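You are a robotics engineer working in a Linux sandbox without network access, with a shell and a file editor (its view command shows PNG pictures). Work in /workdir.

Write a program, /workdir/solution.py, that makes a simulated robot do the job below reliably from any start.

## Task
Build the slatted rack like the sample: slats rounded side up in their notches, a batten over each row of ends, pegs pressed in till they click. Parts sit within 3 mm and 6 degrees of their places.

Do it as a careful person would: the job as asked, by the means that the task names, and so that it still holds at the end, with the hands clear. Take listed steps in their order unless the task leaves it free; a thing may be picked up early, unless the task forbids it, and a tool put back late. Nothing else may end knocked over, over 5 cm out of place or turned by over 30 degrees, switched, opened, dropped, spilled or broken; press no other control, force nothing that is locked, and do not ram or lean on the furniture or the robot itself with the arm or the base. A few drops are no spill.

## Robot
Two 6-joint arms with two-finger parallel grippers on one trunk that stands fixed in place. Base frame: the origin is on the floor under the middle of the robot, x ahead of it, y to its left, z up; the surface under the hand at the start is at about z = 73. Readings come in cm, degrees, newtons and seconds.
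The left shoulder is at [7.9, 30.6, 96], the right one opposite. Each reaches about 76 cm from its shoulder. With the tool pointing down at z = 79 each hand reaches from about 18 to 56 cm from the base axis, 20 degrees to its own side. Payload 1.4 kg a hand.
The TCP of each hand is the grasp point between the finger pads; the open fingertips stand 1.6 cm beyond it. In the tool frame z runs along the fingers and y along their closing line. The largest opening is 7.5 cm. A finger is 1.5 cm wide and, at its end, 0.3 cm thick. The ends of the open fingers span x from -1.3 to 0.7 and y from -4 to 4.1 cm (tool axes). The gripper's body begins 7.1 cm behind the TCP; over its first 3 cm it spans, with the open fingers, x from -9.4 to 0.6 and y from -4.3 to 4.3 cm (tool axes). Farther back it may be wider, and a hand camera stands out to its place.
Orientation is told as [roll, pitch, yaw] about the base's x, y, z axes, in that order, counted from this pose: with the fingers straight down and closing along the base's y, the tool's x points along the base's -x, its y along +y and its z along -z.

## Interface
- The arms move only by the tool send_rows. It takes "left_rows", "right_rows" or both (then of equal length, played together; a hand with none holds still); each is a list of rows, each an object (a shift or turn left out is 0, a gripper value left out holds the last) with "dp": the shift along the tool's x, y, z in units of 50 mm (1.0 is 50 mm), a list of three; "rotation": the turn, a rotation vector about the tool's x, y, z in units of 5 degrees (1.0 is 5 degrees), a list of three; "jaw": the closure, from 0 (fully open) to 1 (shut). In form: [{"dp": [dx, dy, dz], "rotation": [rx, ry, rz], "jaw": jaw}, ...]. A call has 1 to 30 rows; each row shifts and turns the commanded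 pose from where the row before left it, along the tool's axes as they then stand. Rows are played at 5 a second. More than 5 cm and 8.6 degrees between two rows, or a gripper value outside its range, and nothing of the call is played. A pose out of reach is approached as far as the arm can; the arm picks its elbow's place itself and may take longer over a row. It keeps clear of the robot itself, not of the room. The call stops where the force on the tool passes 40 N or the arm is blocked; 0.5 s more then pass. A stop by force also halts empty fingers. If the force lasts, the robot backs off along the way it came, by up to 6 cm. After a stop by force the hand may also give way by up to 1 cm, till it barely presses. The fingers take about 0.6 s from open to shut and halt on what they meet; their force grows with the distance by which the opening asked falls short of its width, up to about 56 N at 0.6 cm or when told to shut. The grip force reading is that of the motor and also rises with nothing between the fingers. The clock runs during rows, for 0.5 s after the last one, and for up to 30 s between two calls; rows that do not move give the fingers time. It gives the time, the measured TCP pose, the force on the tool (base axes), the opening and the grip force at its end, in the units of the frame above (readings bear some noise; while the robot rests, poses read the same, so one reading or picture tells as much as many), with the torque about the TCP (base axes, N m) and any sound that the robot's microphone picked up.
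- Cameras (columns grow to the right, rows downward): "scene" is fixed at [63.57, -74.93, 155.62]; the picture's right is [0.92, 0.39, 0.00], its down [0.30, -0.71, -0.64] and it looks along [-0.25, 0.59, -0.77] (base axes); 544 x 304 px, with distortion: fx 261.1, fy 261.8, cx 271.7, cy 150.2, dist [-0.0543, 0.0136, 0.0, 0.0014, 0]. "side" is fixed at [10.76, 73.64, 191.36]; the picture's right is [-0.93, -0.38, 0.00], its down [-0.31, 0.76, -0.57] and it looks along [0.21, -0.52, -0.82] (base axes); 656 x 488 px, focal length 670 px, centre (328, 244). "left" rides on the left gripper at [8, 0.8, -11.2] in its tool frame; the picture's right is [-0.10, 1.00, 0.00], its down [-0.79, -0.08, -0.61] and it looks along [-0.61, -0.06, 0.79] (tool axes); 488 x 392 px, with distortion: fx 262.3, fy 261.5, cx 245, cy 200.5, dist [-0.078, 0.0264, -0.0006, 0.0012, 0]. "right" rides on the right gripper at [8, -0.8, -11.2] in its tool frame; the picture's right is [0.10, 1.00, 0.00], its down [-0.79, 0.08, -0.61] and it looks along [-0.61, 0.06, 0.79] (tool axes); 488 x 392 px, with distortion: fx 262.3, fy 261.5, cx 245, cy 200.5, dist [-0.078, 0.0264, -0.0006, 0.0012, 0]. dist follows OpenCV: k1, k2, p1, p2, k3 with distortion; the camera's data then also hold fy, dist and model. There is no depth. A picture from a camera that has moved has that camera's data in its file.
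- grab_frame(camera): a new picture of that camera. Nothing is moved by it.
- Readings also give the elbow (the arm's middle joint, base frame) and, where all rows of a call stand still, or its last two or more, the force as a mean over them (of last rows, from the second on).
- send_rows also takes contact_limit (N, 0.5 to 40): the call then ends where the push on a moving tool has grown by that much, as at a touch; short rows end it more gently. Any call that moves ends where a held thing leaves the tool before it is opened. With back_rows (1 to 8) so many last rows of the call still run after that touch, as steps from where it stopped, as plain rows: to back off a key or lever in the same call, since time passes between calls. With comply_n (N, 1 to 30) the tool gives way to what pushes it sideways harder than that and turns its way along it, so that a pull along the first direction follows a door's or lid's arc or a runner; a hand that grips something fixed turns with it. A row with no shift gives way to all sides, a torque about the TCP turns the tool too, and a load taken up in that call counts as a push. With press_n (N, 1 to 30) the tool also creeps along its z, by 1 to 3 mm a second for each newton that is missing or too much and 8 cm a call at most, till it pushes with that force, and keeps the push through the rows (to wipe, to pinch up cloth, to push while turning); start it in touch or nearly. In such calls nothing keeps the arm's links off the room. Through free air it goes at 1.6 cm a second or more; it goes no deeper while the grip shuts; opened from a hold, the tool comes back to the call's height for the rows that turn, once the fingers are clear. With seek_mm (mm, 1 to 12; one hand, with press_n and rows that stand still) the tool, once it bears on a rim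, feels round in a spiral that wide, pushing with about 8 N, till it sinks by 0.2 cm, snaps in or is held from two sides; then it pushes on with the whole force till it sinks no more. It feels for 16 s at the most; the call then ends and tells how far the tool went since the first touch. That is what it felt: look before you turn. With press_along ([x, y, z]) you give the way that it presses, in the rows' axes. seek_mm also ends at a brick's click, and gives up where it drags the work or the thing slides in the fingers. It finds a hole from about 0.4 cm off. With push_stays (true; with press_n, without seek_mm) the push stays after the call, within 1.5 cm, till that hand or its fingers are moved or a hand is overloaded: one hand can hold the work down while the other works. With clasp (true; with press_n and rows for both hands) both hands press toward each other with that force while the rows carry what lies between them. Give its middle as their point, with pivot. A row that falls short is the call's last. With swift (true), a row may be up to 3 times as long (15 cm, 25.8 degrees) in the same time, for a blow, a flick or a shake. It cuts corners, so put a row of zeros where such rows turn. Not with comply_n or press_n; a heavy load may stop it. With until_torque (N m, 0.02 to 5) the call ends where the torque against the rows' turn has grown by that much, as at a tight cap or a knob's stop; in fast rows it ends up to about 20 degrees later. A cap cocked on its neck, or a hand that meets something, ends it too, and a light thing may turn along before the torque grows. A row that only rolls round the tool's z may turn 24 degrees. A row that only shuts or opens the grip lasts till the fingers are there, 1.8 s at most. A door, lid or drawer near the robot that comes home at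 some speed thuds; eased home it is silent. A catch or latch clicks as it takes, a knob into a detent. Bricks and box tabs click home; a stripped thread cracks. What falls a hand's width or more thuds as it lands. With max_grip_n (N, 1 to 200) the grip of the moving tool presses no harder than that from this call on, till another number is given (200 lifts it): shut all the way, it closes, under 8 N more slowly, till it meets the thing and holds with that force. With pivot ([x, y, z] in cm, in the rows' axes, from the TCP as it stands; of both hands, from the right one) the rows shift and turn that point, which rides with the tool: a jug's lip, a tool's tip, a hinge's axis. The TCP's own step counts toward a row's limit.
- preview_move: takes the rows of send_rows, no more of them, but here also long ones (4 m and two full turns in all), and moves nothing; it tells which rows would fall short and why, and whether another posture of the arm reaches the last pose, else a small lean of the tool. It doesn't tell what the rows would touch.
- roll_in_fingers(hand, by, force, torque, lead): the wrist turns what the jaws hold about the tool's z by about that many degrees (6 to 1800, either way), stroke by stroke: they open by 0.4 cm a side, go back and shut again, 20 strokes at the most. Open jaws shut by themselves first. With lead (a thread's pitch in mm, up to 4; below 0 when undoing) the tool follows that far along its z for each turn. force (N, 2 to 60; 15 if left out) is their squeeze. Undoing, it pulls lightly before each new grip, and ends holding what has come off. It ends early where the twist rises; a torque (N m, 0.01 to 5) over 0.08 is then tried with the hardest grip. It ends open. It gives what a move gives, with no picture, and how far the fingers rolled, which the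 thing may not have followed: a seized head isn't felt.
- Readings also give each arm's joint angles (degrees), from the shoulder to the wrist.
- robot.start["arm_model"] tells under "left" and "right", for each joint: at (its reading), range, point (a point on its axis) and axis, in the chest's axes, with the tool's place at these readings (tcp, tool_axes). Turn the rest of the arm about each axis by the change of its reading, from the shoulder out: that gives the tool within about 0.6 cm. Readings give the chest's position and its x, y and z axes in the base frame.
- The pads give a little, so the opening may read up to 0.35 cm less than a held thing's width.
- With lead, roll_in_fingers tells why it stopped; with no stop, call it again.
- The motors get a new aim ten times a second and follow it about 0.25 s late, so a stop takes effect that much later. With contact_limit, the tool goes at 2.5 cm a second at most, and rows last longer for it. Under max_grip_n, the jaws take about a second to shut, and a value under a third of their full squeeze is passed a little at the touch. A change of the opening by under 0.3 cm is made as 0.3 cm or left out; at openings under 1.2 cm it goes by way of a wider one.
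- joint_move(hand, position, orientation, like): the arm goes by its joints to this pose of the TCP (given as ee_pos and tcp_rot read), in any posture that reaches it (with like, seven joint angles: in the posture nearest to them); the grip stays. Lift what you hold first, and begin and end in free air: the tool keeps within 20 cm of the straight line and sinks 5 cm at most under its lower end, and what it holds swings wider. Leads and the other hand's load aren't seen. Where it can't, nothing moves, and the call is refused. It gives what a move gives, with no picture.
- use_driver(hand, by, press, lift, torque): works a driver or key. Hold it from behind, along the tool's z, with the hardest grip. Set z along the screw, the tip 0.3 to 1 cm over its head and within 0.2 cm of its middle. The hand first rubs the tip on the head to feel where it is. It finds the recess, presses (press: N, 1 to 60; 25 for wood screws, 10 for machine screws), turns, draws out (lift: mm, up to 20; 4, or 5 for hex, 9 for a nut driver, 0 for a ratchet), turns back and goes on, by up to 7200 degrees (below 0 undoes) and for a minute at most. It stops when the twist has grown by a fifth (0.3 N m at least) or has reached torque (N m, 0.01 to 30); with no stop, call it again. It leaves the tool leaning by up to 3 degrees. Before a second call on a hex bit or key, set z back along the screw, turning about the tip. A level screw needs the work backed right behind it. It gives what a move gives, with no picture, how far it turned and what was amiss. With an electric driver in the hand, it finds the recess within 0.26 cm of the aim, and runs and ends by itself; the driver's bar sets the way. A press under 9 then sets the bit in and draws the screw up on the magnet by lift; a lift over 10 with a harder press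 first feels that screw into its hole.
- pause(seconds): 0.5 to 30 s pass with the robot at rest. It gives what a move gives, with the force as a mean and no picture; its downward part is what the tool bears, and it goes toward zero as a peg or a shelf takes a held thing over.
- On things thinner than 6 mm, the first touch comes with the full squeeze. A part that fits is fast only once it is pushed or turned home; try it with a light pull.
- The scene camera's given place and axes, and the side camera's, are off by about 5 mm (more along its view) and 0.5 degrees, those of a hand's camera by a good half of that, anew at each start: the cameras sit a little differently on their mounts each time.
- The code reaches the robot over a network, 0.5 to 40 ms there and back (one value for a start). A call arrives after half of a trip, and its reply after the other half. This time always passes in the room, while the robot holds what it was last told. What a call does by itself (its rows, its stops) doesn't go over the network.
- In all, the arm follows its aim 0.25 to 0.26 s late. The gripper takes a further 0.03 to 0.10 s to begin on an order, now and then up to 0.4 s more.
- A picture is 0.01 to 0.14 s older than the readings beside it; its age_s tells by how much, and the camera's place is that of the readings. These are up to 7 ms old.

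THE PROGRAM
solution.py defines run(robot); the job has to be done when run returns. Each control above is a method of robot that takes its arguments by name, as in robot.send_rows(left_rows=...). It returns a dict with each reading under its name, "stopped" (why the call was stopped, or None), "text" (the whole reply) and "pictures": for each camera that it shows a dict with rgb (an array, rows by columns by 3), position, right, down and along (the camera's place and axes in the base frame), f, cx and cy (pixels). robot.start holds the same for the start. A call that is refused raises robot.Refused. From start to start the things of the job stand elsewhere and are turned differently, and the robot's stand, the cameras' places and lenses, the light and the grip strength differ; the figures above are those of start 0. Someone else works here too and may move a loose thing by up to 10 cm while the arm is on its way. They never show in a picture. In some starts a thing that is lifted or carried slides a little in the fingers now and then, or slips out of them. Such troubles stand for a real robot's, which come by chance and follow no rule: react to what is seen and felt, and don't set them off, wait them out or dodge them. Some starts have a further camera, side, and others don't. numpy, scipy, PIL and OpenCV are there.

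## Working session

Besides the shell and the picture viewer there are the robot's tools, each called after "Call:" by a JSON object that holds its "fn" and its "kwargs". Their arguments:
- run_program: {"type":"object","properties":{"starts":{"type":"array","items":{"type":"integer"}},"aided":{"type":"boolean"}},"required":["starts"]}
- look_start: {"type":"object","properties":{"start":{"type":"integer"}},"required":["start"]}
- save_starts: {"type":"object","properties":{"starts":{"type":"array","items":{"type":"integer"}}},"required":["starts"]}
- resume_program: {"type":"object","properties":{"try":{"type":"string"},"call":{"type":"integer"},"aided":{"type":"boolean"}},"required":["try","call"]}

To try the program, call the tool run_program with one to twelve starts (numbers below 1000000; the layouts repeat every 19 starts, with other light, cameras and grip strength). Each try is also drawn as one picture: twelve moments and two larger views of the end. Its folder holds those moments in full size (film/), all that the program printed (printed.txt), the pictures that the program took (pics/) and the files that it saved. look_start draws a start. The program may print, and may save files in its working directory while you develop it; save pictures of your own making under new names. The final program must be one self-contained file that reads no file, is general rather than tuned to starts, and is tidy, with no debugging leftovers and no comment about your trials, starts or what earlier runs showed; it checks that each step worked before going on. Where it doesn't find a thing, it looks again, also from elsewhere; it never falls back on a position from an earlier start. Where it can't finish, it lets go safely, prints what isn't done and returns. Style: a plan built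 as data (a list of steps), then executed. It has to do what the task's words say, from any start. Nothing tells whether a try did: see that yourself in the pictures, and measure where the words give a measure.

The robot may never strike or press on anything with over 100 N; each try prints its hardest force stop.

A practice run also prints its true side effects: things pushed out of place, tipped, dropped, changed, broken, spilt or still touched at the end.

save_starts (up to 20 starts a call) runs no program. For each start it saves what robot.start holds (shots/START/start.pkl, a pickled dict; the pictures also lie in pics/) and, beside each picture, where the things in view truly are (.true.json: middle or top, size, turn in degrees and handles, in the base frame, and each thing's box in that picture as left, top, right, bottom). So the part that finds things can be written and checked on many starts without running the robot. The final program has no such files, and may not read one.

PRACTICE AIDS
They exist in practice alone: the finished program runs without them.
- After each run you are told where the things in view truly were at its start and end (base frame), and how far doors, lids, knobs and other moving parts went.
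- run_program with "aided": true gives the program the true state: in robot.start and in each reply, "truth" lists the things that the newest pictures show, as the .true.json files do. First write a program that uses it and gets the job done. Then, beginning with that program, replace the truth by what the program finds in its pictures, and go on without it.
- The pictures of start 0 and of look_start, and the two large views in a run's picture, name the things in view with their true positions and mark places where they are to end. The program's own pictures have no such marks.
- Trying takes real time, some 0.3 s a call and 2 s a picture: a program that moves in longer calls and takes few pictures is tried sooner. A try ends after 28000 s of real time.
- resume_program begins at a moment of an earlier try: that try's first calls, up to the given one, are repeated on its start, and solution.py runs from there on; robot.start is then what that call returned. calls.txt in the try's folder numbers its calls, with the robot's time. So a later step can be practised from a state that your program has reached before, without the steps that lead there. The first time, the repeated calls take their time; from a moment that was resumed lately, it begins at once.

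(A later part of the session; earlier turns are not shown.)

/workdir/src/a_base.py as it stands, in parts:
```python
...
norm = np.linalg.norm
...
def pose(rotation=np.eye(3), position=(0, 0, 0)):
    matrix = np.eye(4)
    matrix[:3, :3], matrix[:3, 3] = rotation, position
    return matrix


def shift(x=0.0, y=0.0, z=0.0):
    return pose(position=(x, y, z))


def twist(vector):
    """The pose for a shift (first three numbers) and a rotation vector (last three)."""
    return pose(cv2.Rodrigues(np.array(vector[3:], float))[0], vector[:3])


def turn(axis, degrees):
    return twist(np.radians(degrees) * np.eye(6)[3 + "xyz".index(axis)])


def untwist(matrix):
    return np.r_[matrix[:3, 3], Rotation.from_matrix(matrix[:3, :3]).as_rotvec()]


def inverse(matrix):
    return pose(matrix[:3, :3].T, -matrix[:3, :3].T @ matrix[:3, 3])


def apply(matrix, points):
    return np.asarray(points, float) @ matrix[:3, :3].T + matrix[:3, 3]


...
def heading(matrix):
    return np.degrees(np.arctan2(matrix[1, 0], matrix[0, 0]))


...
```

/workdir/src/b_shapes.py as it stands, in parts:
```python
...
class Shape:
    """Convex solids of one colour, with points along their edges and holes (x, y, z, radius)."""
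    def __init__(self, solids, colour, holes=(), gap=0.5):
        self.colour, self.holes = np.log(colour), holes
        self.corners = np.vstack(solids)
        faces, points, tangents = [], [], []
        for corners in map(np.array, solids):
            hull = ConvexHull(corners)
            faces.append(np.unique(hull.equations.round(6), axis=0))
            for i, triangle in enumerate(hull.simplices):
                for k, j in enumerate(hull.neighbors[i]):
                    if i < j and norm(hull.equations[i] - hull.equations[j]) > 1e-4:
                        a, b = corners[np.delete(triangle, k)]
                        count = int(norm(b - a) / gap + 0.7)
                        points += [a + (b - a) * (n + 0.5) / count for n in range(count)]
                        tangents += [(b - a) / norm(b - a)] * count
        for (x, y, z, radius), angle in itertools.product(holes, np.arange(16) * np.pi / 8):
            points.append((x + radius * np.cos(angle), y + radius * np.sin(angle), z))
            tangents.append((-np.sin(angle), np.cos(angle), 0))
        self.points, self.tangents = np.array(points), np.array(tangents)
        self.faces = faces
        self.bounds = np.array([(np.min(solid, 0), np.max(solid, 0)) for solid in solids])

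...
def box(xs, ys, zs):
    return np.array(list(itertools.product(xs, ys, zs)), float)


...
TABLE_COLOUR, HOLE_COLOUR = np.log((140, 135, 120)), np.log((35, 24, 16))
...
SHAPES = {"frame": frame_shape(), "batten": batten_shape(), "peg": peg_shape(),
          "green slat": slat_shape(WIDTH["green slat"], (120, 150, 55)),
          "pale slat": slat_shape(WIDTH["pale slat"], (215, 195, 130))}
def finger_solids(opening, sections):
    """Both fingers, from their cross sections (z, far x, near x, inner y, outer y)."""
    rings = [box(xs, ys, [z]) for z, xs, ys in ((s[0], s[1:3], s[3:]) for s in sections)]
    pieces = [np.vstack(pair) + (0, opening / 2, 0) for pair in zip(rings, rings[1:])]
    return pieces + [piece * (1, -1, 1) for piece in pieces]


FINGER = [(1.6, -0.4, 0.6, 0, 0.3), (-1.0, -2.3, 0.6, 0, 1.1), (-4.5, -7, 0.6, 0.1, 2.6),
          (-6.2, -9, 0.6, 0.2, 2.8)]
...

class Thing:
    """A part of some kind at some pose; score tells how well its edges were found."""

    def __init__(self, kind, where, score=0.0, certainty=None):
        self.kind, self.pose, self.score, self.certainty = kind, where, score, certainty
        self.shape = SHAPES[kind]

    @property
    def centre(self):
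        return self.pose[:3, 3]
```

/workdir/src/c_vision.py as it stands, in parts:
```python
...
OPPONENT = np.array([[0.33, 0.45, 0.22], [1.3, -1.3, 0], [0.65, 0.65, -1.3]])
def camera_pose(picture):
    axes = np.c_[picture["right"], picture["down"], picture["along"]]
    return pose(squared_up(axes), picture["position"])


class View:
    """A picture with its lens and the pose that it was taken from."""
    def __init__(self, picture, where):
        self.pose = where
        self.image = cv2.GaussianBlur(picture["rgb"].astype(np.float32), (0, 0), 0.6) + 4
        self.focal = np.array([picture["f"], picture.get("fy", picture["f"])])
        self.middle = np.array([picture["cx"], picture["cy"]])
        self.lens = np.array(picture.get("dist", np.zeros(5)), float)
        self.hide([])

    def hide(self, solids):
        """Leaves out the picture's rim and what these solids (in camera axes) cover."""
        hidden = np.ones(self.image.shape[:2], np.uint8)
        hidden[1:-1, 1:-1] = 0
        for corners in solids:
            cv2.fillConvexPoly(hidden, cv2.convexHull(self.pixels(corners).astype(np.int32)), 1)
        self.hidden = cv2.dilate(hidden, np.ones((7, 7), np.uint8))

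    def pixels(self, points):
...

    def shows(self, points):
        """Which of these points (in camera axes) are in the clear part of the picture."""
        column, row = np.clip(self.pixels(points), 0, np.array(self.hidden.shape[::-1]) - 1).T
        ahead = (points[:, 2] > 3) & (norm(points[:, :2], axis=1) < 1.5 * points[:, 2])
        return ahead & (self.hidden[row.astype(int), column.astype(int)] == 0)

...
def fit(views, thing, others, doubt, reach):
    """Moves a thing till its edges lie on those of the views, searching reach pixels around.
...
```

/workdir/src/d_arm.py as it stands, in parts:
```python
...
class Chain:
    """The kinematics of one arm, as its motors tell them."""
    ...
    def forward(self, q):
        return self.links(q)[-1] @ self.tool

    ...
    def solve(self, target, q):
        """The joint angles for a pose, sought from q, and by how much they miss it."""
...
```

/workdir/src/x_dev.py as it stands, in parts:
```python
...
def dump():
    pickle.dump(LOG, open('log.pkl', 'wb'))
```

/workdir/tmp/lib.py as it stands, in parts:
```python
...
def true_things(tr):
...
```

View /workdir/tmp/a.png

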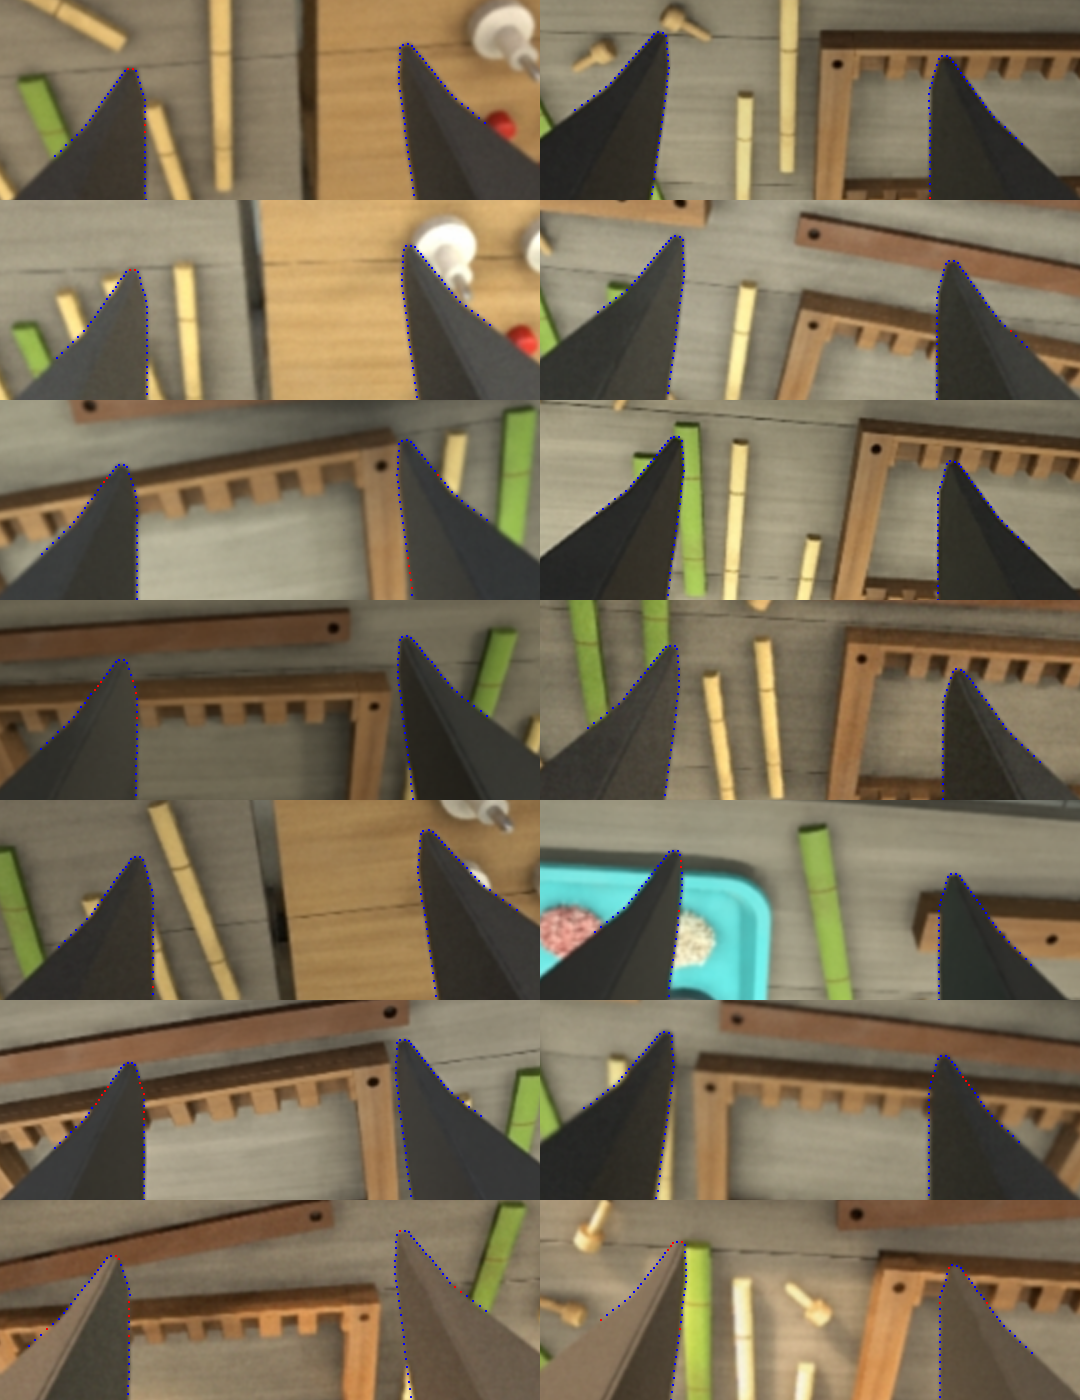

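```bash
cd /workdir && python3 - <<'EOF'
s=open('src/b_shapes.py').read()
a=s.index("FINGER = ["); b=s.index("class Thing:")
s=s[:a]+'''def fingertips_shape():
    shape = Shape(finger_solids(FULL_OPENING, FINGER[:3]), (45, 45, 43), gap=0.2)
    low = shape.points[:, 2] > -2.2
    shape.points, shape.tangents = shape.points[low], shape.tangents[low]
    return shape


FULL_OPENING = 7.5
FINGER = [(1.6, -0.62, 0.6, 0, 0.27), (-1.14, -2.67, 0.67, 0, 0.69), (-3.5, -4.56, 0.62, 0.13, 1.7),
          (-4.8, -5.6, 0.6, 0.2, 2.35), (-6.4, -7, 0.6, 0.3, 2.5)]
PALM = box((-9.4, 0.6), (-4.4, 4.4), (-10.1, -6.4))
SHAPES["fingertips"] = fingertips_shape()


'''+s[b:]
s=s.replace("        self.corners = np.vstack(solids)\n","        self.solids, self.corners = solids, np.vstack(solids)\n")
open('src/b_shapes.py','w').write(s)

s=open('src/c_vision.py').read()
s=s.replace('''        self.hide([])

    def hide(self, solids):
        """Leaves out the picture's rim and what these solids (in camera axes) cover."""
        hidden = np.ones(self.image.shape[:2], np.uint8)
        hidden[1:-1, 1:-1] = 0
        for corners in solids:
            cv2.fillConvexPoly(hidden, cv2.convexHull(self.pixels(corners).astype(np.int32)), 1)
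        self.hidden = cv2.dilate(hidden, np.ones((7, 7), np.uint8))
''','''        self.hidden = self.cover([])

    def cover(self, solids):
        """A mask of the picture's rim and of what these solids (in camera axes) cover."""
        mask = np.ones(self.image.shape[:2], np.uint8)
        mask[1:-1, 1:-1] = 0
        for corners in solids:
            if corners[:, 2].max() > 3:
                cv2.fillConvexPoly(mask, cv2.convexHull(self.pixels(corners).astype(np.int32)), 1)
        return cv2.dilate(mask, np.ones((5, 5), np.uint8))
''')
s=s.replace('''    def shows(self, points):
        """Which of these points (in camera axes) are in the clear part of the picture."""''','''    def shows(self, points):
        """Which of these points (in camera axes) are in the clear part of the picture."""''')
s+='''
def votes(view, kind, others):
    """For each pixel: 1 for the colour of this kind of part, -1 for another, 0 if it is hidden."""
    hue = np.log(view.image) @ OPPONENT[1:].T
    grey = (norm(hue, axis=2) < 0.4) & (view.hidden == 0) & (view.image[..., 1] > 50)
    hue -= np.median(hue[grey], axis=0)
    wanted = OPPONENT[1:] @ (SHAPES[kind].colour - TABLE_COLOUR)
    amount = hue @ wanted / (wanted @ wanted)
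    aside = abs(hue @ (wanted[1], -wanted[0])) / (wanted @ wanted) / np.maximum(amount, 0.7)
    like = ((amount - 0.35) / 0.25).clip(0, 1) * ((0.6 - aside) / 0.2).clip(0, 1)
    if kind == "pale slat":
        like[view.image[..., 1] > 235] = 1
    seen_from = inverse(view.pose)
    taken = [apply(seen_from @ thing.pose, solid) for thing in others for solid in thing.shape.solids]
    return ((2 * like - 1) * (view.hidden + view.cover(taken) == 0)).astype(np.float32)


def stencil(kind, yaw, cell):
    """A kind's outline from above, as weights that are positive in it and negative around it."""
    half = int((norm(SHAPES[kind].corners[:, :2], axis=1).max() + 1.2) / cell)
    inside = np.zeros((2 * half + 1, 2 * half + 1), np.uint8)
    for solid in SHAPES[kind].solids:
        outline = (apply(turn("z", yaw), solid)[:, 1::-1] / cell + half) * 16
        cv2.fillConvexPoly(inside, cv2.convexHull(outline.astype(np.int32)), 1, shift=4)
    distance = cv2.distanceTransform(1 - inside, cv2.DIST_L2, 3) * cell
    around = (distance > 0.2) & (distance < 1.1)
    return ((inside / inside.sum() - around / around.sum()) / 2).astype(np.float32)


def spot(views, kind, others, height, region, most):
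    """Likely places (x, y, yaw) of a kind of part within region (xs, ys), the likeliest first."""
    cell, yaws = {"frame": (0.5, range(-30, 31, 3)), "batten": (0.4, range(-90, 90, 2)),
                  "peg": (0.2, range(0, 360, 15))}.get(kind, (0.3, range(-90, 90, 3)))
    xs, ys = (np.arange(low, high, cell) for low, high in region)
    grid = np.stack(np.meshgrid(xs, ys, [height], indexing="ij"), -1).reshape(-1, 3)
    total, weights = np.zeros(len(grid)), np.full(len(grid), 1e-9)
    for view in views:
        points = apply(inverse(view.pose), grid)
        pixels = view.pixels(points).astype(np.float32).reshape(len(xs), len(ys), 2)
        vote = cv2.remap(votes(view, kind, others), pixels, None, cv2.INTER_LINEAR).ravel()
        weight = view.shows(points) * (vote != 0) * (30 / norm(points, axis=1)) ** 6
        total, weights = total + weight * vote, weights + weight
    chart = (total / weights).reshape(len(xs), len(ys)).astype(np.float32)
    scores = np.array([cv2.filter2D(chart, -1, stencil(kind, yaw, cell), borderType=0)
                       for yaw in yaws])
    best, places = scores.max(0), []
    while len(places) < most and best.max() > 0.3:
        i, j = np.unravel_index(best.argmax(), best.shape)
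        places.append((xs[i], ys[j], yaws[scores[:, i, j].argmax()]))
        local = apply(inverse(shift(xs[i], ys[j]) @ turn("z", places[-1][2])), grid)
        near = (abs(local) < abs(SHAPES[kind].corners).max(0) + (1.0, 0.6, np.inf)).all(1)
        best[near.reshape(best.shape)] = 0
    return places

'''
open('src/c_vision.py','w').write(s)
EOF
cat >> src/d_arm.py <<'EOF'

class Errors:
    """How the true joints and camera differ from the readings: learnt from pictures."""

    DOUBT = np.r_[np.radians([0.6, 0.6, 0.6, 2, 2, 3]),      # joint offsets
                  0.3, 0.3, 0.3, np.radians([0.4] * 3),      # camera mount
                  np.radians([0.05, 0.08, 0.3, 0.1])]        # give of three joints, play of the first
    USUAL = np.r_[np.zeros(12), np.radians([0.06, 0.06, 0.35, -0.15])]

    def __init__(self, chain, mount):
        self.chain, self.given_mount, self.values = chain, mount, self.USUAL

    def weight_torques(self, q):
        links = self.chain.links(q)
        points = (links[:, :3, :3] @ self.chain.points[:, :, None])[..., 0] + links[:, :3, 3]
        axis = links[1, :3, :3] @ self.chain.axes[1]
        hand = apply(links[-1] @ self.chain.tool, (-3, 0, -8))
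        centres = np.array([points[1] + points[2], points[2] + points[3], points[3] + hand]) / 2
        centres, weights = np.vstack([centres, hand]), np.array([14, 10, 8, 9]) / 100
        lever = np.cross((0, 0, -1), axis)
        signs = self.chain.axes[1:4] @ self.chain.axes[1]
        return signs * [weights[i:] @ (centres[i:] - points[i + 1]) @ lever for i in range(3)]

    def joint_errors(self, q, drive, values):
        errors = values[:6].copy()
        errors[1:4] += values[12:15] * self.weight_torques(q)
        errors[0] += values[15] * drive
        return errors

    def tool(self, q, drive=0.0, values=None):
        values = self.values if values is None else values
        return self.chain.forward(q + self.joint_errors(q, drive, values))

    def mount(self, values=None):
        return self.given_mount @ twist((self.values if values is None else values)[6:12])

EOF
cat > tmp/t3.py <<'EOF'
exec(open('/workdir/tmp/lib.py').read())
def whiten(H,floor):
    H=H+1e-6*np.eye(6); return np.linalg.cholesky(np.linalg.inv(np.linalg.inv(H)+np.diag(floor**2.))).T
def mkview(e,E):
    v=View(e['pic'],E.tool(e['q'],e['drive'])@E.mount()); Mi=inverse(E.mount())
    v.hidden=v.cover([apply(Mi,s) for s in finger_solids(e['reply'][e['side']+'_opening'],FINGER)+[PALM]]); return v
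FL=np.r_[.03,.03,.03,np.radians([.12,.12,.12])]
def calibrate(Es,sights,tips,frame):
    sides=list(Es)
    def res(x,full=False):
        V={s:Errors.USUAL+x[16*i:16*i+16]*Errors.DOUBT for i,s in enumerate(sides)}
        F=frame@twist([*x[-4:-1],0,0,x[-1]]); r=[x[:-4],x[-2:-1]]; D=[]
        for e,C,W in sights:
            E=Es[e['side']]; v=V[e['side']]; T=E.tool(e['q'],e['drive'],v); d=untwist(inverse(C)@inverse(T@E.mount(v))@F); r.append(W@d)
            if full: D.append(np.r_[10*(apply(inverse(F)@T,(0,0,0))-apply(inverse(C)@inverse(E.mount(v)),(0,0,0))),np.degrees(d[3:])])
        for side,C,W in tips: r.append(W@untwist(inverse(Es[side].mount(V[side])@C)))
        return (V,F,np.array(D)) if full else np.concatenate(r)
    x0=np.r_[np.concatenate([(Es[s].values-Errors.USUAL)/Errors.DOUBT for s in sides]),0,0,0,0]
    s=least_squares(res,x0,loss='soft_l1',f_scale=2.5,max_nfev=8); V,F,D=res(s.x,True)
    for k in V: Es[k].values=V[k]
    return F,D
out={}
for run in sys.argv[1:]:
    L=pickle.load(open(f'runs/{run}/log.pkl','rb')); st=L[0]['start']; TT=true_things(st['truth']); Es={}; sights=[];tips=[]; t0=time.time()
    for side in('right','left'):
        ch=Chain(st['arm_model'][side],shift(*st['chest position'])); es=[e for e in L[1:] if e['side']==side]
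        for e in es: e['drive']=np.tanh(np.degrees(e['aim'][0]-e['q'][0])/.2)
        E=Es[side]=Errors(ch,inverse(ch.forward(es[0]['q']))@camera_pose(es[0]['pic']))
        for e in es[4:]:
            t=fit([View(e['pic'],E.mount())],Thing('fingertips',np.eye(4)),[],(.3,.3,.3,.4,.4,.4),14)
            if t.score>.6: tips.append((side,inverse(E.mount())@t.pose,whiten(t.certainty,FL*2)))
            else: print('tips',t.score)
        for e in es[2:4]:
            v=mkview(e,E)
            for x,y,yaw in spot([v],'frame',[],75.5,((35,72),(-25,25)),1):
                t=fit([v],Thing('frame',shift(x,y,73)@turn('z',yaw)),[],(1,1,1,3,3,3),10); print(side,'frame',x,y,yaw,round(t.score,2),t.centre)
                if t.score>.5: sights.append((e,inverse(v.pose)@t.pose,whiten(t.certainty,FL))); fr=shift(*t.centre[:2],73)@turn('z',heading(t.pose))
        fr,D=calibrate(Es,sights,tips,fr)
        for e in es[4:]:
            v=mkview(e,E); t=fit([v],Thing('frame',fr),[],(1,1,1,3,3,3),14); print('  ',round(t.score,2),untwist(inverse(fr)@t.pose)*[1,1,1,57,57,57])
            if t.score>.5: sights.append((e,inverse(v.pose)@t.pose,whiten(t.certainty,FL))); fr,D=calibrate(Es,sights,tips,fr)
    print(run,'time',round(time.time()-t0,1),'rms',np.sqrt((D**2).mean(0)),fr[:3,3],round(heading(fr),1),TT[0].centre)
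    for s in Es: print('  ',(Es[s].values*np.r_[[57.3]*6,1,1,1,[57.3]*7]))
    pickle.dump(({s:(Es[s].values,Es[s].given_mount) for s in Es},fr),open(f'tmp/cal_{run}.pkl','wb'))
EOF
python3 tmp/t3.py 008_start1 008_start6
```

```text
right frame 57.5 1.5 -9 0.79 [58.19  1.85 72.78]
   0.77 [-0.27  0.07 -0.22  0.06  0.13  0.08]
   0.74 [-0.07 -0.12  0.02 -0.4  -0.35 -0.06]
   0.86 [-0.03  0.07 -0.11 -0.   -0.15  0.1 ]
   0.96 [ 0.14 -0.16 -0.04 -0.14 -0.12 -0.03]
left frame 57.0 2.0 -9 0.84 [58.11  1.07 72.22]
left frame 49.0 1.5 -9 0.15 [49.9   0.71 72.67]
   0.73 [ 0.07 -0.19 -0.58  0.64  0.06 -1.3 ]
   0.67 [-0.03 -0.14 -0.05 -0.2   0.17 -0.11]
   0.83 [-0.05 -0.05 -0.06  0.11 -0.35 -0.21]
   0.8 [ 0.05  0.14 -0.12  0.13 -0.24  0.02]
008_start1 time 6.9 rms [0.34 0.51 0.48 0.07 0.1  0.07] [58.05  0.64 72.97] -5.9 [58.3  1.2 73. ]
   [-0.17  0.06 -0.13  1.33  1.34 -0.8  -0.01  0.15 -0.08 -0.11 -0.07 -0.27  0.    0.02  0.3  -0.08]
   [-0.11 -0.34 -0.1   0.28 -1.3   2.4  -0.04 -0.08 -0.13  0.28  0.01  0.11  0.02  0.05  0.32 -0.17]
right frame 56.0 -4.5 0 0.69 [56.69 -4.69 72.56]
right frame 55.0 -4.0 0 0.6 [56.52 -3.92 72.88]
   0.55 [-0.06 -0.02 -0.05 -0.04  0.01 -0.05]
   0.67 [-0.35  0.27 -0.12  0.24  0.75  0.12]
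   0.62 [ 0.04  0.05 -0.05 -0.08 -0.13 -0.08]
   0.59 [ 0.05 -0.11 -0.04 -0.32 -0.01 -0.02]
left frame 53.5 -5.0 0 0.69 [54.39 -5.24 71.99]
   0.6 [ 0.63 -0.04 -0.88  0.19  2.15 -0.17]
   0.63 [ 0.24  0.06 -0.55  0.1   1.03 -0.08]
   0.7 [-0.11 -0.07  0.02 -0.17  0.08 -0.1 ]
   0.66 [ 0.01  0.15 -0.17  0.04 -0.26 -0.01]
008_start6 time 6.9 rms [0.49 0.94 0.52 0.16 0.1  0.1 ] [56.33 -5.59 72.89] -1.1 [56.5 -5.  73. ]
   [-0.77  0.07 -0.53  1.55 -0.33  1.48 -0.18  0.03 -0.07  0.02  0.21  0.03  0.01  0.06  0.36 -0.14]
   [ 0.7  -1.47  0.38 -1.81  0.72  0.72  0.27  0.12  0.61  0.09  0.18  0.1   0.07  0.15  0.39 -0.19]
```

```bash
cd /workdir && python3 tmp/t3.py 008_start2 008_start9 008_start14 | grep -v "^   0" ; cat > tmp/t4.py <<'EOF'
exec(open('/workdir/tmp/lib.py').read())
def mkview(e,E):
    v=View(e['pic'],E.tool(e['q'],e['drive'])@E.mount()); Mi=inverse(E.mount())
    v.hidden=v.cover([apply(Mi,s) for s in finger_solids(e['reply'][e['side']+'_opening'],FINGER)+[PALM]]); return v
def load(run):
    L=pickle.load(open(f'runs/{run}/log.pkl','rb')); st=L[0]['start']; cal,fr=pickle.load(open(f'tmp/cal_{run}.pkl','rb')); V=[]
    for e in L[1:]:
        E=Errors(Chain(st['arm_model'][e['side']],shift(*st['chest position'])),cal[e['side']][1]); E.values=cal[e['side']][0]
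        e['drive']=np.tanh(np.degrees(e['aim'][0]-e['q'][0])/.2); V.append(mkview(e,E))
    return V,Thing('frame',fr),true_things(st['truth'])
if __name__=='__main__':
  res={}
  for run in sys.argv[1:]:
    V,fr,TT=load(run); S=V[:4]+V[8:12]; known=[fr]; z=fr.centre[2]; t0=time.time(); print(run)
    for kind,n in(('batten',4),('green slat',6),('pale slat',10),('peg',8)):
        for x,y,yaw in spot(S,kind,known,z+.8,((15,85),(-65,65)),n):
            g=shift(x,y,z)@turn('z',yaw)
            if kind=='peg': g=g@shift(z=.96)@turn('y',6)
            vs=sorted(S,key=lambda v:-(v.shows(apply(inverse(v.pose)@g,SHAPES[kind].corners)).mean()**3)/norm(g[:3,3]-v.pose[:3,3]))[:2]
            t=fit(vs,Thing(kind,g),known,(1,1,.25,1,6 if kind=='peg' else 1,10),7)
            c=apply(t.pose,(1.4,0,0)) if kind=='peg' else t.centre
            d,tt=min(((norm((o.centre-c)[:2]),o) for o in TT if o.kind==kind),key=lambda a:a[0])
            if d>1.5 or t.score<.45: print('  ',kind,round(x,1),round(y,1),yaw,'score %.2f'%t.score,t.centre,'err %.1f'%d, 'FALSE' if d>1.5 else 'LOW')
            if t.score>.35 and d<1.5: known.append(t)
    print('  found',len(known),'time %.1f'%(time.time()-t0),np.array([t.score for t in known[1:]])); res[run]=[(t.kind,t.pose) for t in known]
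  pickle.dump(res,open('tmp/found.pkl','wb'))
EOF
python3 tmp/t4.py 008_start1 008_start2 008_start6 008_start9 008_start14
```

```text
right frame 52.5 1.0 0 0.8 [52.99  0.77 73.75]
right frame 52.0 1.0 0 0.68 [52.73  1.27 74.69]
left frame 54.0 -1.0 6 0.97 [54.07 -0.92 74.63]
left frame 53.5 -0.5 6 0.16 [53.58  0.07 75.63]
008_start2 time 8.5 rms [0.6  0.52 0.79 0.15 0.11 0.13] [49.28  0.44 73.33] 0.5 [51.5  0.  73. ]
   [-0.03 -0.33 -0.31  3.66 -1.64 -0.95  0.05  0.14 -0.12  0.13 -0.2  -0.23 -0.    0.22  0.3  -0.17]
   [-0.69  0.03  0.02  5.32 -1.02 -4.85  0.08  0.05  0.31  0.08  0.27  0.12 -0.01  0.09  0.31 -0.09]
right frame 53.0 -1.0 -3 0.79 [53.34 -1.07 72.87]
right frame 52.0 0.0 -3 0.57 [53.23 -0.31 73.54]
left frame 52.5 -1.5 -3 0.75 [53.57 -1.37 72.11]
left frame 52.0 -0.5 -3 0.8 [53.56 -1.11 72.38]
008_start9 time 7.7 rms [0.59 0.38 0.75 0.15 0.13 0.11] [52.59 -1.99 72.91] -4.2 [53.3 -1.5 73. ]
   [-1.05 -0.33  0.46  1.22 -0.99  0.54 -0.3   0.23  0.1   0.06  0.01  0.03 -0.01  0.14  0.19 -0.12]
   [ 0.05 -0.84  0.66 -0.26 -1.04 -1.33  0.08 -0.29 -0.35 -0.26  0.09  0.29  0.02  0.09  0.27 -0.29]
right frame 49.5 3.0 0 0.87 [49.99  3.25 71.45]
right frame 48.0 2.5 0 0.89 [49.89  2.73 70.66]
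left frame 49.5 4.5 -3 0.87 [50.47  4.75 71.51]
left frame 49.0 4.0 -3 0.85 [50.47  4.21 71.44]
008_start14 time 7.6 rms [0.54 0.78 0.54 0.17 0.15 0.05] [52.34  4.08 72.7 ] -0.6 [51.8  3.8 73. ]
   [ 1.14 -1.1   0.58 -3.11  1.94  0.28  0.27 -0.1  -0.19 -0.28 -0.12 -0.2   0.05  0.09  0.35 -0.16]
   [-0.53 -0.72  0.1  -1.84 -0.14  2.27 -0.31 -0.04 -0.07 -0.33 -0.07  0.01  0.01  0.16  0.27 -0.17]
008_start1
   batten 40.2 -17.8 86 score 0.11 [ 39.98 -17.79  73.3 ] err 19.1 FALSE
   batten 43.0 19.8 86 score 0.00 [43.04 19.9  72.92] err 12.8 FALSE
   pale slat 58.5 -44.9 0 score 0.31 [ 57.25 -43.    74.61] err 2.4 FALSE
   pale slat 54.3 -52.1 0 score 0.01 [ 54.3  -51.8   73.11] err 9.1 FALSE
   pale slat 29.7 55.3 -90 score 0.15 [29.73 55.39 73.03] err 29.9 FALSE
   pale slat 36.3 -31.4 -90 score 0.10 [ 36.77 -30.42  72.42] err 21.5 FALSE
   pale slat 43.8 -52.4 0 score 0.15 [ 43.81 -51.76  73.26] err 17.2 FALSE
   peg 26.6 43.4 45 score 0.30 [26.5  43.54 74.05] err 75.4 FALSE
   peg 66.8 -44.6 180 score 0.27 [ 66.61 -44.34  73.97] err 17.7 FALSE
   peg 36.6 -24.2 0 score 0.29 [ 37.04 -24.06  73.1 ] err 9.6 FALSE
   peg 36.6 -38.6 345 score 0.21 [ 37.02 -38.91  73.63] err 5.7 FALSE
  found 15 time 5.6 [0.59 0.94 0.72 0.57 0.62 0.59 0.67 0.66 0.66 0.49 0.51 0.57 0.49 0.49]
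008_start2
   batten 34.6 14.6 86 score 0.60 [34.59 14.56 73.31] err 2.5 FALSE
   batten 25.4 -17.0 -86 score 0.51 [ 25.79 -17.1   73.22] err 2.1 FALSE
   batten 33.4 -4.2 86 score 0.02 [33.46 -4.57 73.24] err 13.9 FALSE
   batten 24.6 1.8 -88 score 0.02 [24.18  1.83 73.79] err 17.9 FALSE
   green slat 48.6 26.8 0 score 0.88 [48.58 26.96 73.16] err 2.4 FALSE
   green slat 53.4 -35.3 0 score 0.55 [ 53.92 -35.21  73.22] err 1.8 FALSE
   green slat 50.4 -31.4 3 score 0.54 [ 50.67 -31.35  73.22] err 1.9 FALSE
   green slat 77.4 14.2 -18 score 0.13 [78.34 13.83 73.2 ] err 30.2 FALSE
   green slat 39.9 -31.7 3 score 0.06 [ 39.68 -31.56  73.49] err 12.8 FALSE
   green slat 38.1 26.8 0 score 0.02 [39.86 26.97 72.88] err 11.1 FALSE
   pale slat 49.8 36.7 0 score 0.81 [49.82 36.79 73.35] err 2.5 FALSE
   pale slat 53.7 41.5 -6 score 0.57 [53.98 41.72 73.01] err 2.4 FALSE
   pale slat 49.5 21.4 -6 score 0.80 [49.48 21.5  73.15] err 2.4 FALSE
   pale slat 51.6 31.6 6 score 0.85 [51.8  31.72 73.23] err 2.5 FALSE
   pale slat 51.3 -27.2 0 score 0.55 [ 51.55 -27.33  73.2 ] err 2.2 FALSE
   pale slat 60.6 -20.0 -3 score 0.48 [ 60.84 -20.07  73.07] err 2.3 FALSE
   pale slat 49.5 -50.6 0 score 0.07 [ 49.07 -50.42  73.55] err 23.2 FALSE
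   pale slat 59.7 -60.2 -87 score 0.00 [ 59.89 -60.19  73.32] err 33.1 FALSE
   pale slat 33.3 -31.1 -90 score 0.11 [ 33.63 -31.09  72.73] err 20.4 FALSE
   pale slat 22.8 57.4 -90 score 0.11 [22.62 57.41 73.35] err 36.5 FALSE
   peg 39.4 -44.2 180 score 0.50 [ 39.6  -44.34  73.76] err 1.8 FALSE
   peg 32.2 -16.0 270 score 0.36 [ 32.22 -15.84  74.09] err 2.2 FALSE
   peg 37.2 -35.6 330 score 0.55 [ 37.41 -35.61  74.14] err 1.9 FALSE
   peg 43.8 36.6 180 score 0.24 [44.02 36.66 73.89] err 54.9 FALSE
   peg 45.2 42.0 0 score 0.32 [45.3  42.23 73.85] err 60.9 FALSE
   peg 55.4 36.8 0 score 0.19 [55.42 36.9  73.8 ] err 58.8 FALSE
   peg 45.8 30.8 180 score 0.21 [46.1  30.99 73.86] err 49.4 FALSE
   peg 55.2 20.6 0 score 0.27 [55.02 20.93 73.73] err 44.1 FALSE
  found 1 time 5.2 []
008_start6
   batten 41.0 -9.0 -84 score 0.28 [41.17 -8.98 72.46] err 0.4 LOW
   batten 34.6 -27.0 -82 score 0.16 [ 34.94 -27.06  72.76] err 19.5 FALSE
   batten 43.4 -27.8 -82 score 0.09 [ 43.21 -26.69  72.55] err 18.2 FALSE
   green slat 44.7 -36.2 -3 score 0.10 [ 44.8  -35.72  73.93] err 11.2 FALSE
   green slat 65.7 -37.1 -3 score 0.04 [ 64.96 -37.25  73.14] err 9.0 FALSE
   green slat 55.2 -51.8 30 score 0.06 [ 55.43 -51.66  73.01] err 11.3 FALSE
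   pale slat 56.7 32.2 3 score 0.44 [57.1  32.22 72.7 ] err 0.7 LOW
   pale slat 57.0 16.6 -3 score 0.42 [56.78 16.62 72.71] err 0.4 LOW
   pale slat 67.5 -27.8 -3 score 0.15 [ 67.35 -28.07  72.5 ] err 0.9 LOW
   pale slat 19.2 55.6 87 score 0.00 [18.75 56.04 72.91] err 30.0 FALSE
   pale slat 30.6 55.6 87 score 0.17 [30.55 56.44 72.99] err 22.1 FALSE
   pale slat 39.6 -36.5 -90 score 0.14 [ 39.49 -37.11  73.65] err 20.1 FALSE
   pale slat 18.0 12.4 84 score 0.00 [18.   12.4  72.89] err 29.0 FALSE
   peg 27.2 42.4 0 score 0.35 [27.1  42.43 73.84] err 73.5 FALSE
   peg 38.8 7.8 300 score 0.17 [38.62  7.81 73.38] err 36.2 FALSE
   peg 42.8 -25.6 75 score 0.28 [ 43.38 -25.71  73.66] err 8.2 FALSE
   peg 36.0 -43.8 0 score 0.15 [ 36.02 -43.45  74.24] err 5.8 FALSE
   peg 36.6 -29.0 0 score 0.34 [ 36.95 -28.98  73.2 ] err 12.6 FALSE
   peg 39.6 0.4 300 score 0.11 [39.35  0.34 74.15] err 28.9 FALSE
  found 12 time 5.6 [0.61 0.9  0.68 0.51 0.47 0.44 0.54 0.47 0.42 0.51 0.56]
008_start9
   batten 28.2 -19.4 84 score 0.00 [ 28.37 -19.42  72.99] err 17.1 FALSE
   batten 31.8 18.2 86 score 0.01 [31.88 17.92 73.09] err 18.0 FALSE
   green slat 60.9 21.1 12 score 0.31 [61.61 21.11 72.2 ] err 0.6 LOW
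   green slat 40.2 -39.5 -3 score 0.13 [ 40.52 -39.79  72.91] err 11.5 FALSE
   green slat 38.7 -31.4 -3 score 0.07 [ 40.   -31.63  72.51] err 10.5 FALSE
   green slat 61.2 -40.4 -3 score 0.01 [ 61.2  -40.47  72.91] err 9.2 FALSE
   pale slat 51.3 -27.8 -3 score 0.40 [ 51.36 -27.82  72.88] err 1.3 LOW
   pale slat 39.6 29.2 -15 score 0.29 [39.29 29.35 72.62] err 0.5 LOW
   pale slat 46.5 37.3 0 score 0.41 [46.08 36.69 72.94] err 1.0 LOW
   pale slat 40.8 44.5 -27 score 0.19 [40.85 44.7  72.21] err 0.4 LOW
   pale slat 25.2 56.8 -90 score 0.13 [25.   56.75 72.94] err 19.6 FALSE
   pale slat 39.9 -23.6 0 score 0.30 [ 40.39 -23.48  72.43] err 11.1 FALSE
   pale slat 34.5 -31.7 -90 score 0.11 [ 34.55 -31.66  72.35] err 18.5 FALSE
   pale slat 50.7 46.9 0 score 0.18 [51.07 46.93 72.78] err 10.4 FALSE
   peg 28.4 -43.8 45 score 0.38 [ 28.56 -43.65  73.37] err 1.3 LOW
   peg 26.6 -28.0 75 score 0.45 [ 26.84 -27.97  73.63] err 1.2 LOW
   peg 33.2 30.8 165 score 0.24 [33.58 30.74 73.62] err 57.7 FALSE
   peg 43.6 42.8 345 score 0.20 [43.75 43.04 73.46] err 70.9 FALSE
   peg 38.0 29.6 165 score 0.05 [38.42 29.48 73.56] err 56.6 FALSE
   peg 47.6 27.0 150 score 0.20 [47.69 27.32 73.36] err 57.2 FALSE
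  found 13 time 5.6 [0.95 0.77 0.6  0.49 0.4  0.46 0.54 0.41 0.38 0.47 0.53 0.45]
008_start14
   batten 32.6 -21.4 -86 score 0.15 [ 33.12 -21.67  72.45] err 21.8 FALSE
   batten 36.6 -21.4 86 score 0.07 [ 36.81 -21.53  72.6 ] err 21.5 FALSE
   green slat 51.3 27.4 0 score 0.45 [51.33 27.29 72.72] err 0.5 LOW
   green slat 40.8 27.4 0 score 0.00 [41.23 27.3  72.48] err 9.9 FALSE
   green slat 45.9 -46.1 21 score 0.04 [ 46.13 -46.35  72.71] err 9.1 FALSE
   green slat 61.8 27.1 0 score 0.01 [61.8  27.21 72.68] err 10.7 FALSE
   pale slat 36.3 28.3 78 score 0.31 [36.75 28.53 71.97] err 0.6 LOW
   pale slat 36.6 -31.4 -90 score 0.09 [ 36.66 -31.28  72.35] err 14.6 FALSE
   pale slat 33.0 -29.6 -90 score 0.37 [ 33.16 -29.82  72.55] err 17.8 FALSE
   pale slat 25.2 57.1 -90 score 0.13 [25.23 56.97 72.74] err 22.6 FALSE
   pale slat 52.2 39.1 -15 score 0.24 [51.99 39.46 72.5 ] err 2.5 FALSE
   peg 37.4 34.0 75 score 0.14 [37.46 33.72 73.49] err 49.4 FALSE
   peg 35.4 22.6 255 score 0.28 [35.23 23.34 73.48] err 36.1 FALSE
   peg 36.4 28.8 75 score 0.08 [36.63 29.55 73.61] err 45.2 FALSE
   peg 25.8 48.6 105 score 0.23 [25.27 48.33 73.63] err 62.8 FALSE
  found 15 time 5.7 [0.94 0.98 0.45 1.   0.93 0.5  0.71 0.63 0.56 0.97 0.5  0.55 0.62 0.49]
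```

```bash
cd /workdir && cat > tmp/t5.py <<'EOF'
exec(open('/workdir/tmp/t4.py').read().split("if __name__")[0])
for run in sys.argv[1:]:
    V,fr,TT=load(run); L=pickle.load(open(f'runs/{run}/log.pkl','rb')); st=L[0]['start']; cal,_=pickle.load(open(f'tmp/cal_{run}.pkl','rb'))
    print(run,st['chest position'],st['chest axes'])
    for v,e in zip(V,L[1:]):
        t=fit([v],fr,[],(1,1,1,3,3,3),7)
        if t.score<.6: continue
        ch=Chain(st['arm_model'][e['side']],shift(*st['chest position'])); E=Errors(ch,cal[e['side']][1]); E.values=cal[e['side']][0]
        T=TT[0].pose@inverse(t.pose)@v.pose@inverse(E.mount()); q=ch.solve(T,e['q'])[0]
        print(e['side'][0],np.degrees(e['q']).round(),np.degrees(q-e['q']),'lag',np.degrees(e['aim']-e['q']).round(1),E.weight_torques(e['q']).round(1), (np.degrees(e['q'])-np.array(e['reply'][e['side']+'_joint angles'])[[0,1,3,4,5,6]]).round(1))
EOF
python3 tmp/t5.py 008_start2 008_start14
```

```text
008_start2 [-0.0, 0.01, 96.01] [[1.0, -0.0002, 0.0], [0.0002, 1.0, 0.0], [0.0, 0.0, 1.0]]
r [-24.  -1. 101.  80.  90. -14.] [ 0.86  3.05 -2.72  3.23 -2.08  0.55] lag [-0.  -0.2  0.2 -0.3 -0.1  0.2] [ 5.2  5.4 -0.2] [-0.  -0.   0.1 -0.  -0.  -0. ]
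r [-21.  23.  75.  70.  88. -11.] [ 0.2   3.39 -5.13  5.52 -1.55  0.  ] lag [ 0.1  0.9 -1.1 -0.  -0.4  0.1] [9.3 5.8 0.2] [ 0.1 -0.   0.1 -0.1  0.1  0.1]
r [25. 22. 78. 69. 93. 14.] [-1.61  3.51 -3.69  4.35 -1.72 -1.97] lag [-0.1 -0.6 -0.   0.1  0.5  0.1] [9.2 5.8 0.2] [-0.1 -0.   0.   0.  -0.  -0.1]
r [37.  8. 91. 80. 90. 27.] [-3.1   3.35 -2.48  3.31 -1.57 -3.45] lag [ 0.2 -0.5  0.3  0.5 -0.3  0.4] [ 6.7  5.4 -0.2] [ 0. -0.  0. -0. -0.  0.]
r [ 24.  14. 137. -15.  90.  -0.] [-1.98  3.32 -3.52  4.77 -2.61 -2.5 ] lag [-0.3 -0.7  0.6 -0.8 -0.6 -0.4] [7.2 5.1 1.3] [-0.   0.1 -0.1  0.  -0.  -0. ]
r [ 21.  29.  95.  46.  79. -48.] [-1.37  3.73 -5.03  5.96 -1.54 -1.93] lag [-0.4  0.7 -0.9  0.8 -0.6 -0.6] [9.8 5.5 0.3] [ 0.   0.1  0.  -0.   0.1  0. ]
r [ 16.  36.  74.  65.  88. -20.] [-1.06  4.23 -6.09  5.98 -1.67 -1.51] lag [-0.3  0.6 -0.8  0.6  0.3  0.5] [10.8  5.5  0. ] [ 0.   0.  -0.   0.   0.  -0.1]
l [-23.  -1. 101.  80.  90. -14.] [ 2.16  3.83 -3.76  5.11 -1.37 -2.32] lag [-0.5 -0.4  0.2  0.1 -0.3 -0. ] [ 5.2  5.4 -0.2] [-0.  -0.1  0.1 -0.   0.  -0. ]
l [-21.  23.  76.  69.  88. -11.] [ 1.    5.67 -8.78  8.95 -0.66 -3.51] lag [ 0.3  1.2 -1.5  0.3 -0.4  0.2] [9.3 5.8 0.2] [-0.  -0.1  0.2 -0.1 -0.   0. ]
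l [24. 22. 78. 68. 93. 14.] [-1.55  5.38 -6.74  7.13 -1.08 -5.97] lag [ 0.5 -0.5 -0.6  0.7  0.5  0.6] [9.2 5.8 0.2] [-0.  -0.   0.1 -0.  -0.   0. ]
l [33. 28. 94. 44. 98. 32.] [-1.92  4.53 -5.76  6.76 -1.24 -6.75] lag [-0.1  0.5  0.7 -0.7  0.5  0.4] [9.8 5.6 0.3] [ 0.1 -0.  -0.   0.   0.1  0.1]
l [ 24.  14. 137. -15.  90.  -0.] [-1.62  4.35 -4.84  6.55 -1.68 -6.16] lag [-0.3 -0.6  0.6 -1.  -0.5 -0.5] [7.2 5.1 1.3] [-0.   0.1 -0.  -0.1  0.1 -0. ]
l [ 21.  29.  95.  46.  79. -48.] [-1.09  5.18 -7.21  8.14 -0.88 -5.68] lag [-0.4  0.8 -0.7  0.4 -0.6 -0.6] [9.8 5.5 0.3] [-0.  -0.1  0.2 -0.1  0.   0. ]
l [ 16.  36.  73.  65.  88. -20.] [-0.75  6.04 -9.03  8.57 -1.1  -5.39] lag [-0.3  0.5 -0.   0.   0.8  0.5] [10.9  5.5  0. ] [-0.1 -0.1  0.1 -0.  -0.   0.1]
008_start14 [0.0, 0.0, 96.02] [[1.0, -0.0002, 0.0], [0.0002, 1.0, 0.0], [0.0, 0.0, 1.0]]
r [-24.  -1. 101.  80.  90. -14.] [ 0.06 -2.93  2.59 -2.63  1.46 -0.26] lag [-0.2 -0.5  0.3  0.4 -0.2 -0.2] [ 5.3  5.4 -0.2] [ 0.   0.1 -0.  -0.1 -0.  -0.1]
r [-21.  24.  75.  70.  88. -11.] [ 0.44 -1.66  1.33 -1.96  1.85 -0.12] lag [ 0.4  0.7 -0.6 -0.6 -0.3  0.4] [9.3 5.8 0.2] [-0.  -0.1  0.1 -0.1 -0.  -0. ]
r [25. 23. 77. 69. 93. 14.] [ 1.2  -2.7   3.49 -3.58  2.04  0.79] lag [ 0.2 -1.2  1.1 -0.3  0.5  0.4] [9.3 5.8 0.2] [ 0.1  0.1  0.  -0.  -0.  -0. ]
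r [37.  9. 91. 80. 90. 27.] [ 1.59 -2.06  1.91 -2.71  2.09  1.31] lag [ 0.3 -0.9  0.5  0.4 -0.4  0.4] [ 6.7  5.4 -0.2] [ 0.   0.1  0.  -0.   0.1  0. ]
r [38. 34. 87. 48. 99. 36.] [ 1.63 -1.91  2.61 -2.97  2.24  1.02] lag [-0.1  0.5 -0.2 -0.9  0.5  0.5] [10.6  5.6  0.3] [ 0.  -0.1  0.1 -0.1 -0.1 -0. ]
r [ 30.  18. 132. -14.  94.   4.] [ 1.72 -2.35  2.46 -2.41  2.7   0.68] lag [-0.1 -0.8  0.7 -0.7 -0.  -0.4] [7.9 5.2 1.3] [ 0.  0. -0. -0. -0. -0.]
r [ 26.  32.  89.  48.  80. -44.] [ 1.47 -2.37  3.1  -3.34  2.39  0.82] lag [-0.3  0.7 -0.5  0.1 -0.3 -0.3] [10.4  5.6  0.3] [ 0.   0.1  0.  -0.  -0.   0. ]
r [ 21.  40.  68.  67.  88. -15.] [ 1.35 -2.91  4.37 -4.24  1.91  0.78] lag [-0.4  0.7 -0.6  0.4  0.2  0.1] [11.3  5.6  0. ] [ 0.  0. -0. -0. -0. -0.]
l [-24.  -1. 101.  80.  90. -14.] [-1.33 -1.38  0.65 -1.11 -0.87  1.06] lag [-0.4 -0.6  0.6  0.2 -0.3 -0.2] [ 5.3  5.4 -0.2] [-0. -0. -0. -0. -0. -0.]
l [-21.  24.  75.  70.  88. -11.] [-1.07 -1.03  0.29 -0.58 -0.71  1.52] lag [ 0.2  0.6 -0.5 -0.4 -0.4  0.1] [9.4 5.8 0.2] [ 0.  -0.1  0.1 -0.  -0.  -0. ]
l [25. 22. 78. 69. 93. 14.] [ 0.11 -1.57  1.82 -1.67 -0.03  2.59] lag [ 0.1 -0.6  0.2 -0.1  0.5  0.4] [9.2 5.8 0.2] [-0.  -0.   0.1  0.   0.   0. ]
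l [37.  8. 91. 80. 90. 27.] [ 0.53 -1.04  0.87 -1.36  0.32  3.17] lag [ 0.3 -0.7  0.5  0.3 -0.4  0.3] [ 6.7  5.4 -0.2] [-0.1 -0.1  0.1 -0.1 -0.1 -0.1]
l [ 28.  25. 100.  41.  97.  28.] [ 0.45 -1.39  1.54 -1.47  0.15  2.7 ] lag [-0.1  0.6  0.4 -0.5  0.4 -0.1] [9.3 5.5 0.3] [-0. -0.  0.  0. -0. -0.]
l [ 17.  12. 140. -16.  85.  -5.] [ 0.11 -2.07  1.67 -0.89  0.01  2.21] lag [-0.4 -0.9  0.7 -0.8 -0.7 -0.3] [6.9 5.  1.3] [ 0.1  0.   0.  -0.   0.1  0.1]
l [ 15.  27.  97.  46.  78. -54.] [-0.04 -1.46  1.44 -1.3  -0.11  2.34] lag [-0.2  0.6 -0.8  0.5 -0.3 -0.2] [9.5 5.4 0.2] [ 0.  -0.   0.1 -0.1 -0.   0. ]
l [ 11.  35.  77.  64.  87. -25.] [ 0.   -1.43  1.53 -1.42 -0.29  2.28] lag [-0.2  0.8 -1.   0.8  0.6  0.4] [10.6  5.5  0. ] [ 0.  -0.   0.2 -0.2 -0.   0. ]
```

```bash
cd /workdir && python3 - <<'EOF'
s=open('tmp/t4.py').read()
s=s.replace("[:2]\n            t=fit(vs,Thing(kind,g),known,(1,1,.25,1,6 if kind=='peg' else 1,10),7)","[:2]\n            t=max((fit([v],Thing(kind,g),known,(1,1,.3,1,6 if kind=='peg' else 1,10),7) for v in vs),key=lambda t:t.score)")
s=s.replace("known=[fr]; z=","known=[fr]; TT=[Thing(o.kind,fr.pose@inverse(TT[0].pose)@o.pose) for o in TT]; z=")
s=s.replace("if d>1.5 or t.score<.45:","if (d>1.5 and t.score>.3) or (d<1.5 and t.score<.55):")
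open('tmp/t4.py','w').write(s)
EOF
python3 tmp/t4.py 008_start1 008_start2 008_start6 008_start9 008_start14
```

```text
008_start1
   pale slat 54.3 -52.1 0 score 0.46 [ 55.06 -50.61  72.98] err 7.1 FALSE
   peg 36.6 -24.2 0 score 0.31 [ 36.59 -23.89  73.86] err 10.1 FALSE
  found 16 time 5.8 [1.   1.   1.   1.   1.   0.97 0.97 0.92 0.96 0.95 0.97 0.78 0.83 0.87 0.72]
008_start2
   pale slat 49.5 -50.6 0 score 0.45 [ 48.98 -49.32  73.26] err 22.3 FALSE
   peg 30.2 -23.4 0 score 0.41 [ 30.36 -23.02  74.23] err 5.7 FALSE
   peg 30.2 -38.0 0 score 0.39 [ 30.53 -37.99  74.28] err 6.9 FALSE
  found 16 time 6.1 [0.97 1.   1.   1.   1.   0.94 1.   0.93 0.97 0.97 0.97 0.77 0.65 0.79 0.81]
008_start6
   pale slat 58.5 -32.6 0 score 0.48 [ 58.05 -32.91  73.01] err 0.3 LOW
   pale slat 67.5 -27.8 -3 score 0.28 [ 66.32 -28.33  73.14] err 0.5 LOW
   peg 27.2 42.4 0 score 0.35 [27.1  42.43 73.82] err 73.8 FALSE
   peg 36.6 -29.0 0 score 0.40 [ 36.63 -28.77  73.8 ] err 12.4 FALSE
   peg 36.2 -31.8 90 score 0.39 [ 36.09 -31.58  73.75] err 11.1 FALSE
   peg 36.0 -41.4 270 score 0.37 [ 36.26 -40.95  74.01] err 5.3 FALSE
   peg 45.8 -43.6 150 score 0.44 [ 45.54 -43.67  73.78] err 0.1 LOW
  found 14 time 5.7 [1.   1.   0.9  1.   0.93 0.86 0.68 0.65 0.48 0.62 0.58 0.84 0.44]
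008_start9
   pale slat 46.5 37.3 0 score 0.43 [46.39 37.08 72.63] err 0.4 LOW
   pale slat 40.8 44.5 -27 score 0.49 [40.46 44.82 73.04] err 0.6 LOW
   pale slat 39.9 -23.6 0 score 0.36 [ 40.34 -23.71  72.98] err 10.0 FALSE
   peg 33.8 -38.6 180 score 0.36 [ 33.74 -38.58  74.01] err 4.8 FALSE
  found 16 time 5.9 [1.   1.   1.   1.   1.   0.85 0.82 0.74 0.58 0.43 0.49 0.59 0.63 0.94 0.73]
008_start14
   pale slat 52.5 -19.1 -15 score 0.48 [ 52.6  -19.12  72.91] err 0.2 LOW
   pale slat 33.0 -29.6 -90 score 0.35 [ 33.23 -29.83  72.51] err 18.5 FALSE
  found 16 time 6.0 [0.99 1.   1.   1.   1.   0.92 0.97 0.9  0.96 0.48 0.96 0.64 0.65 0.63 0.75]
```

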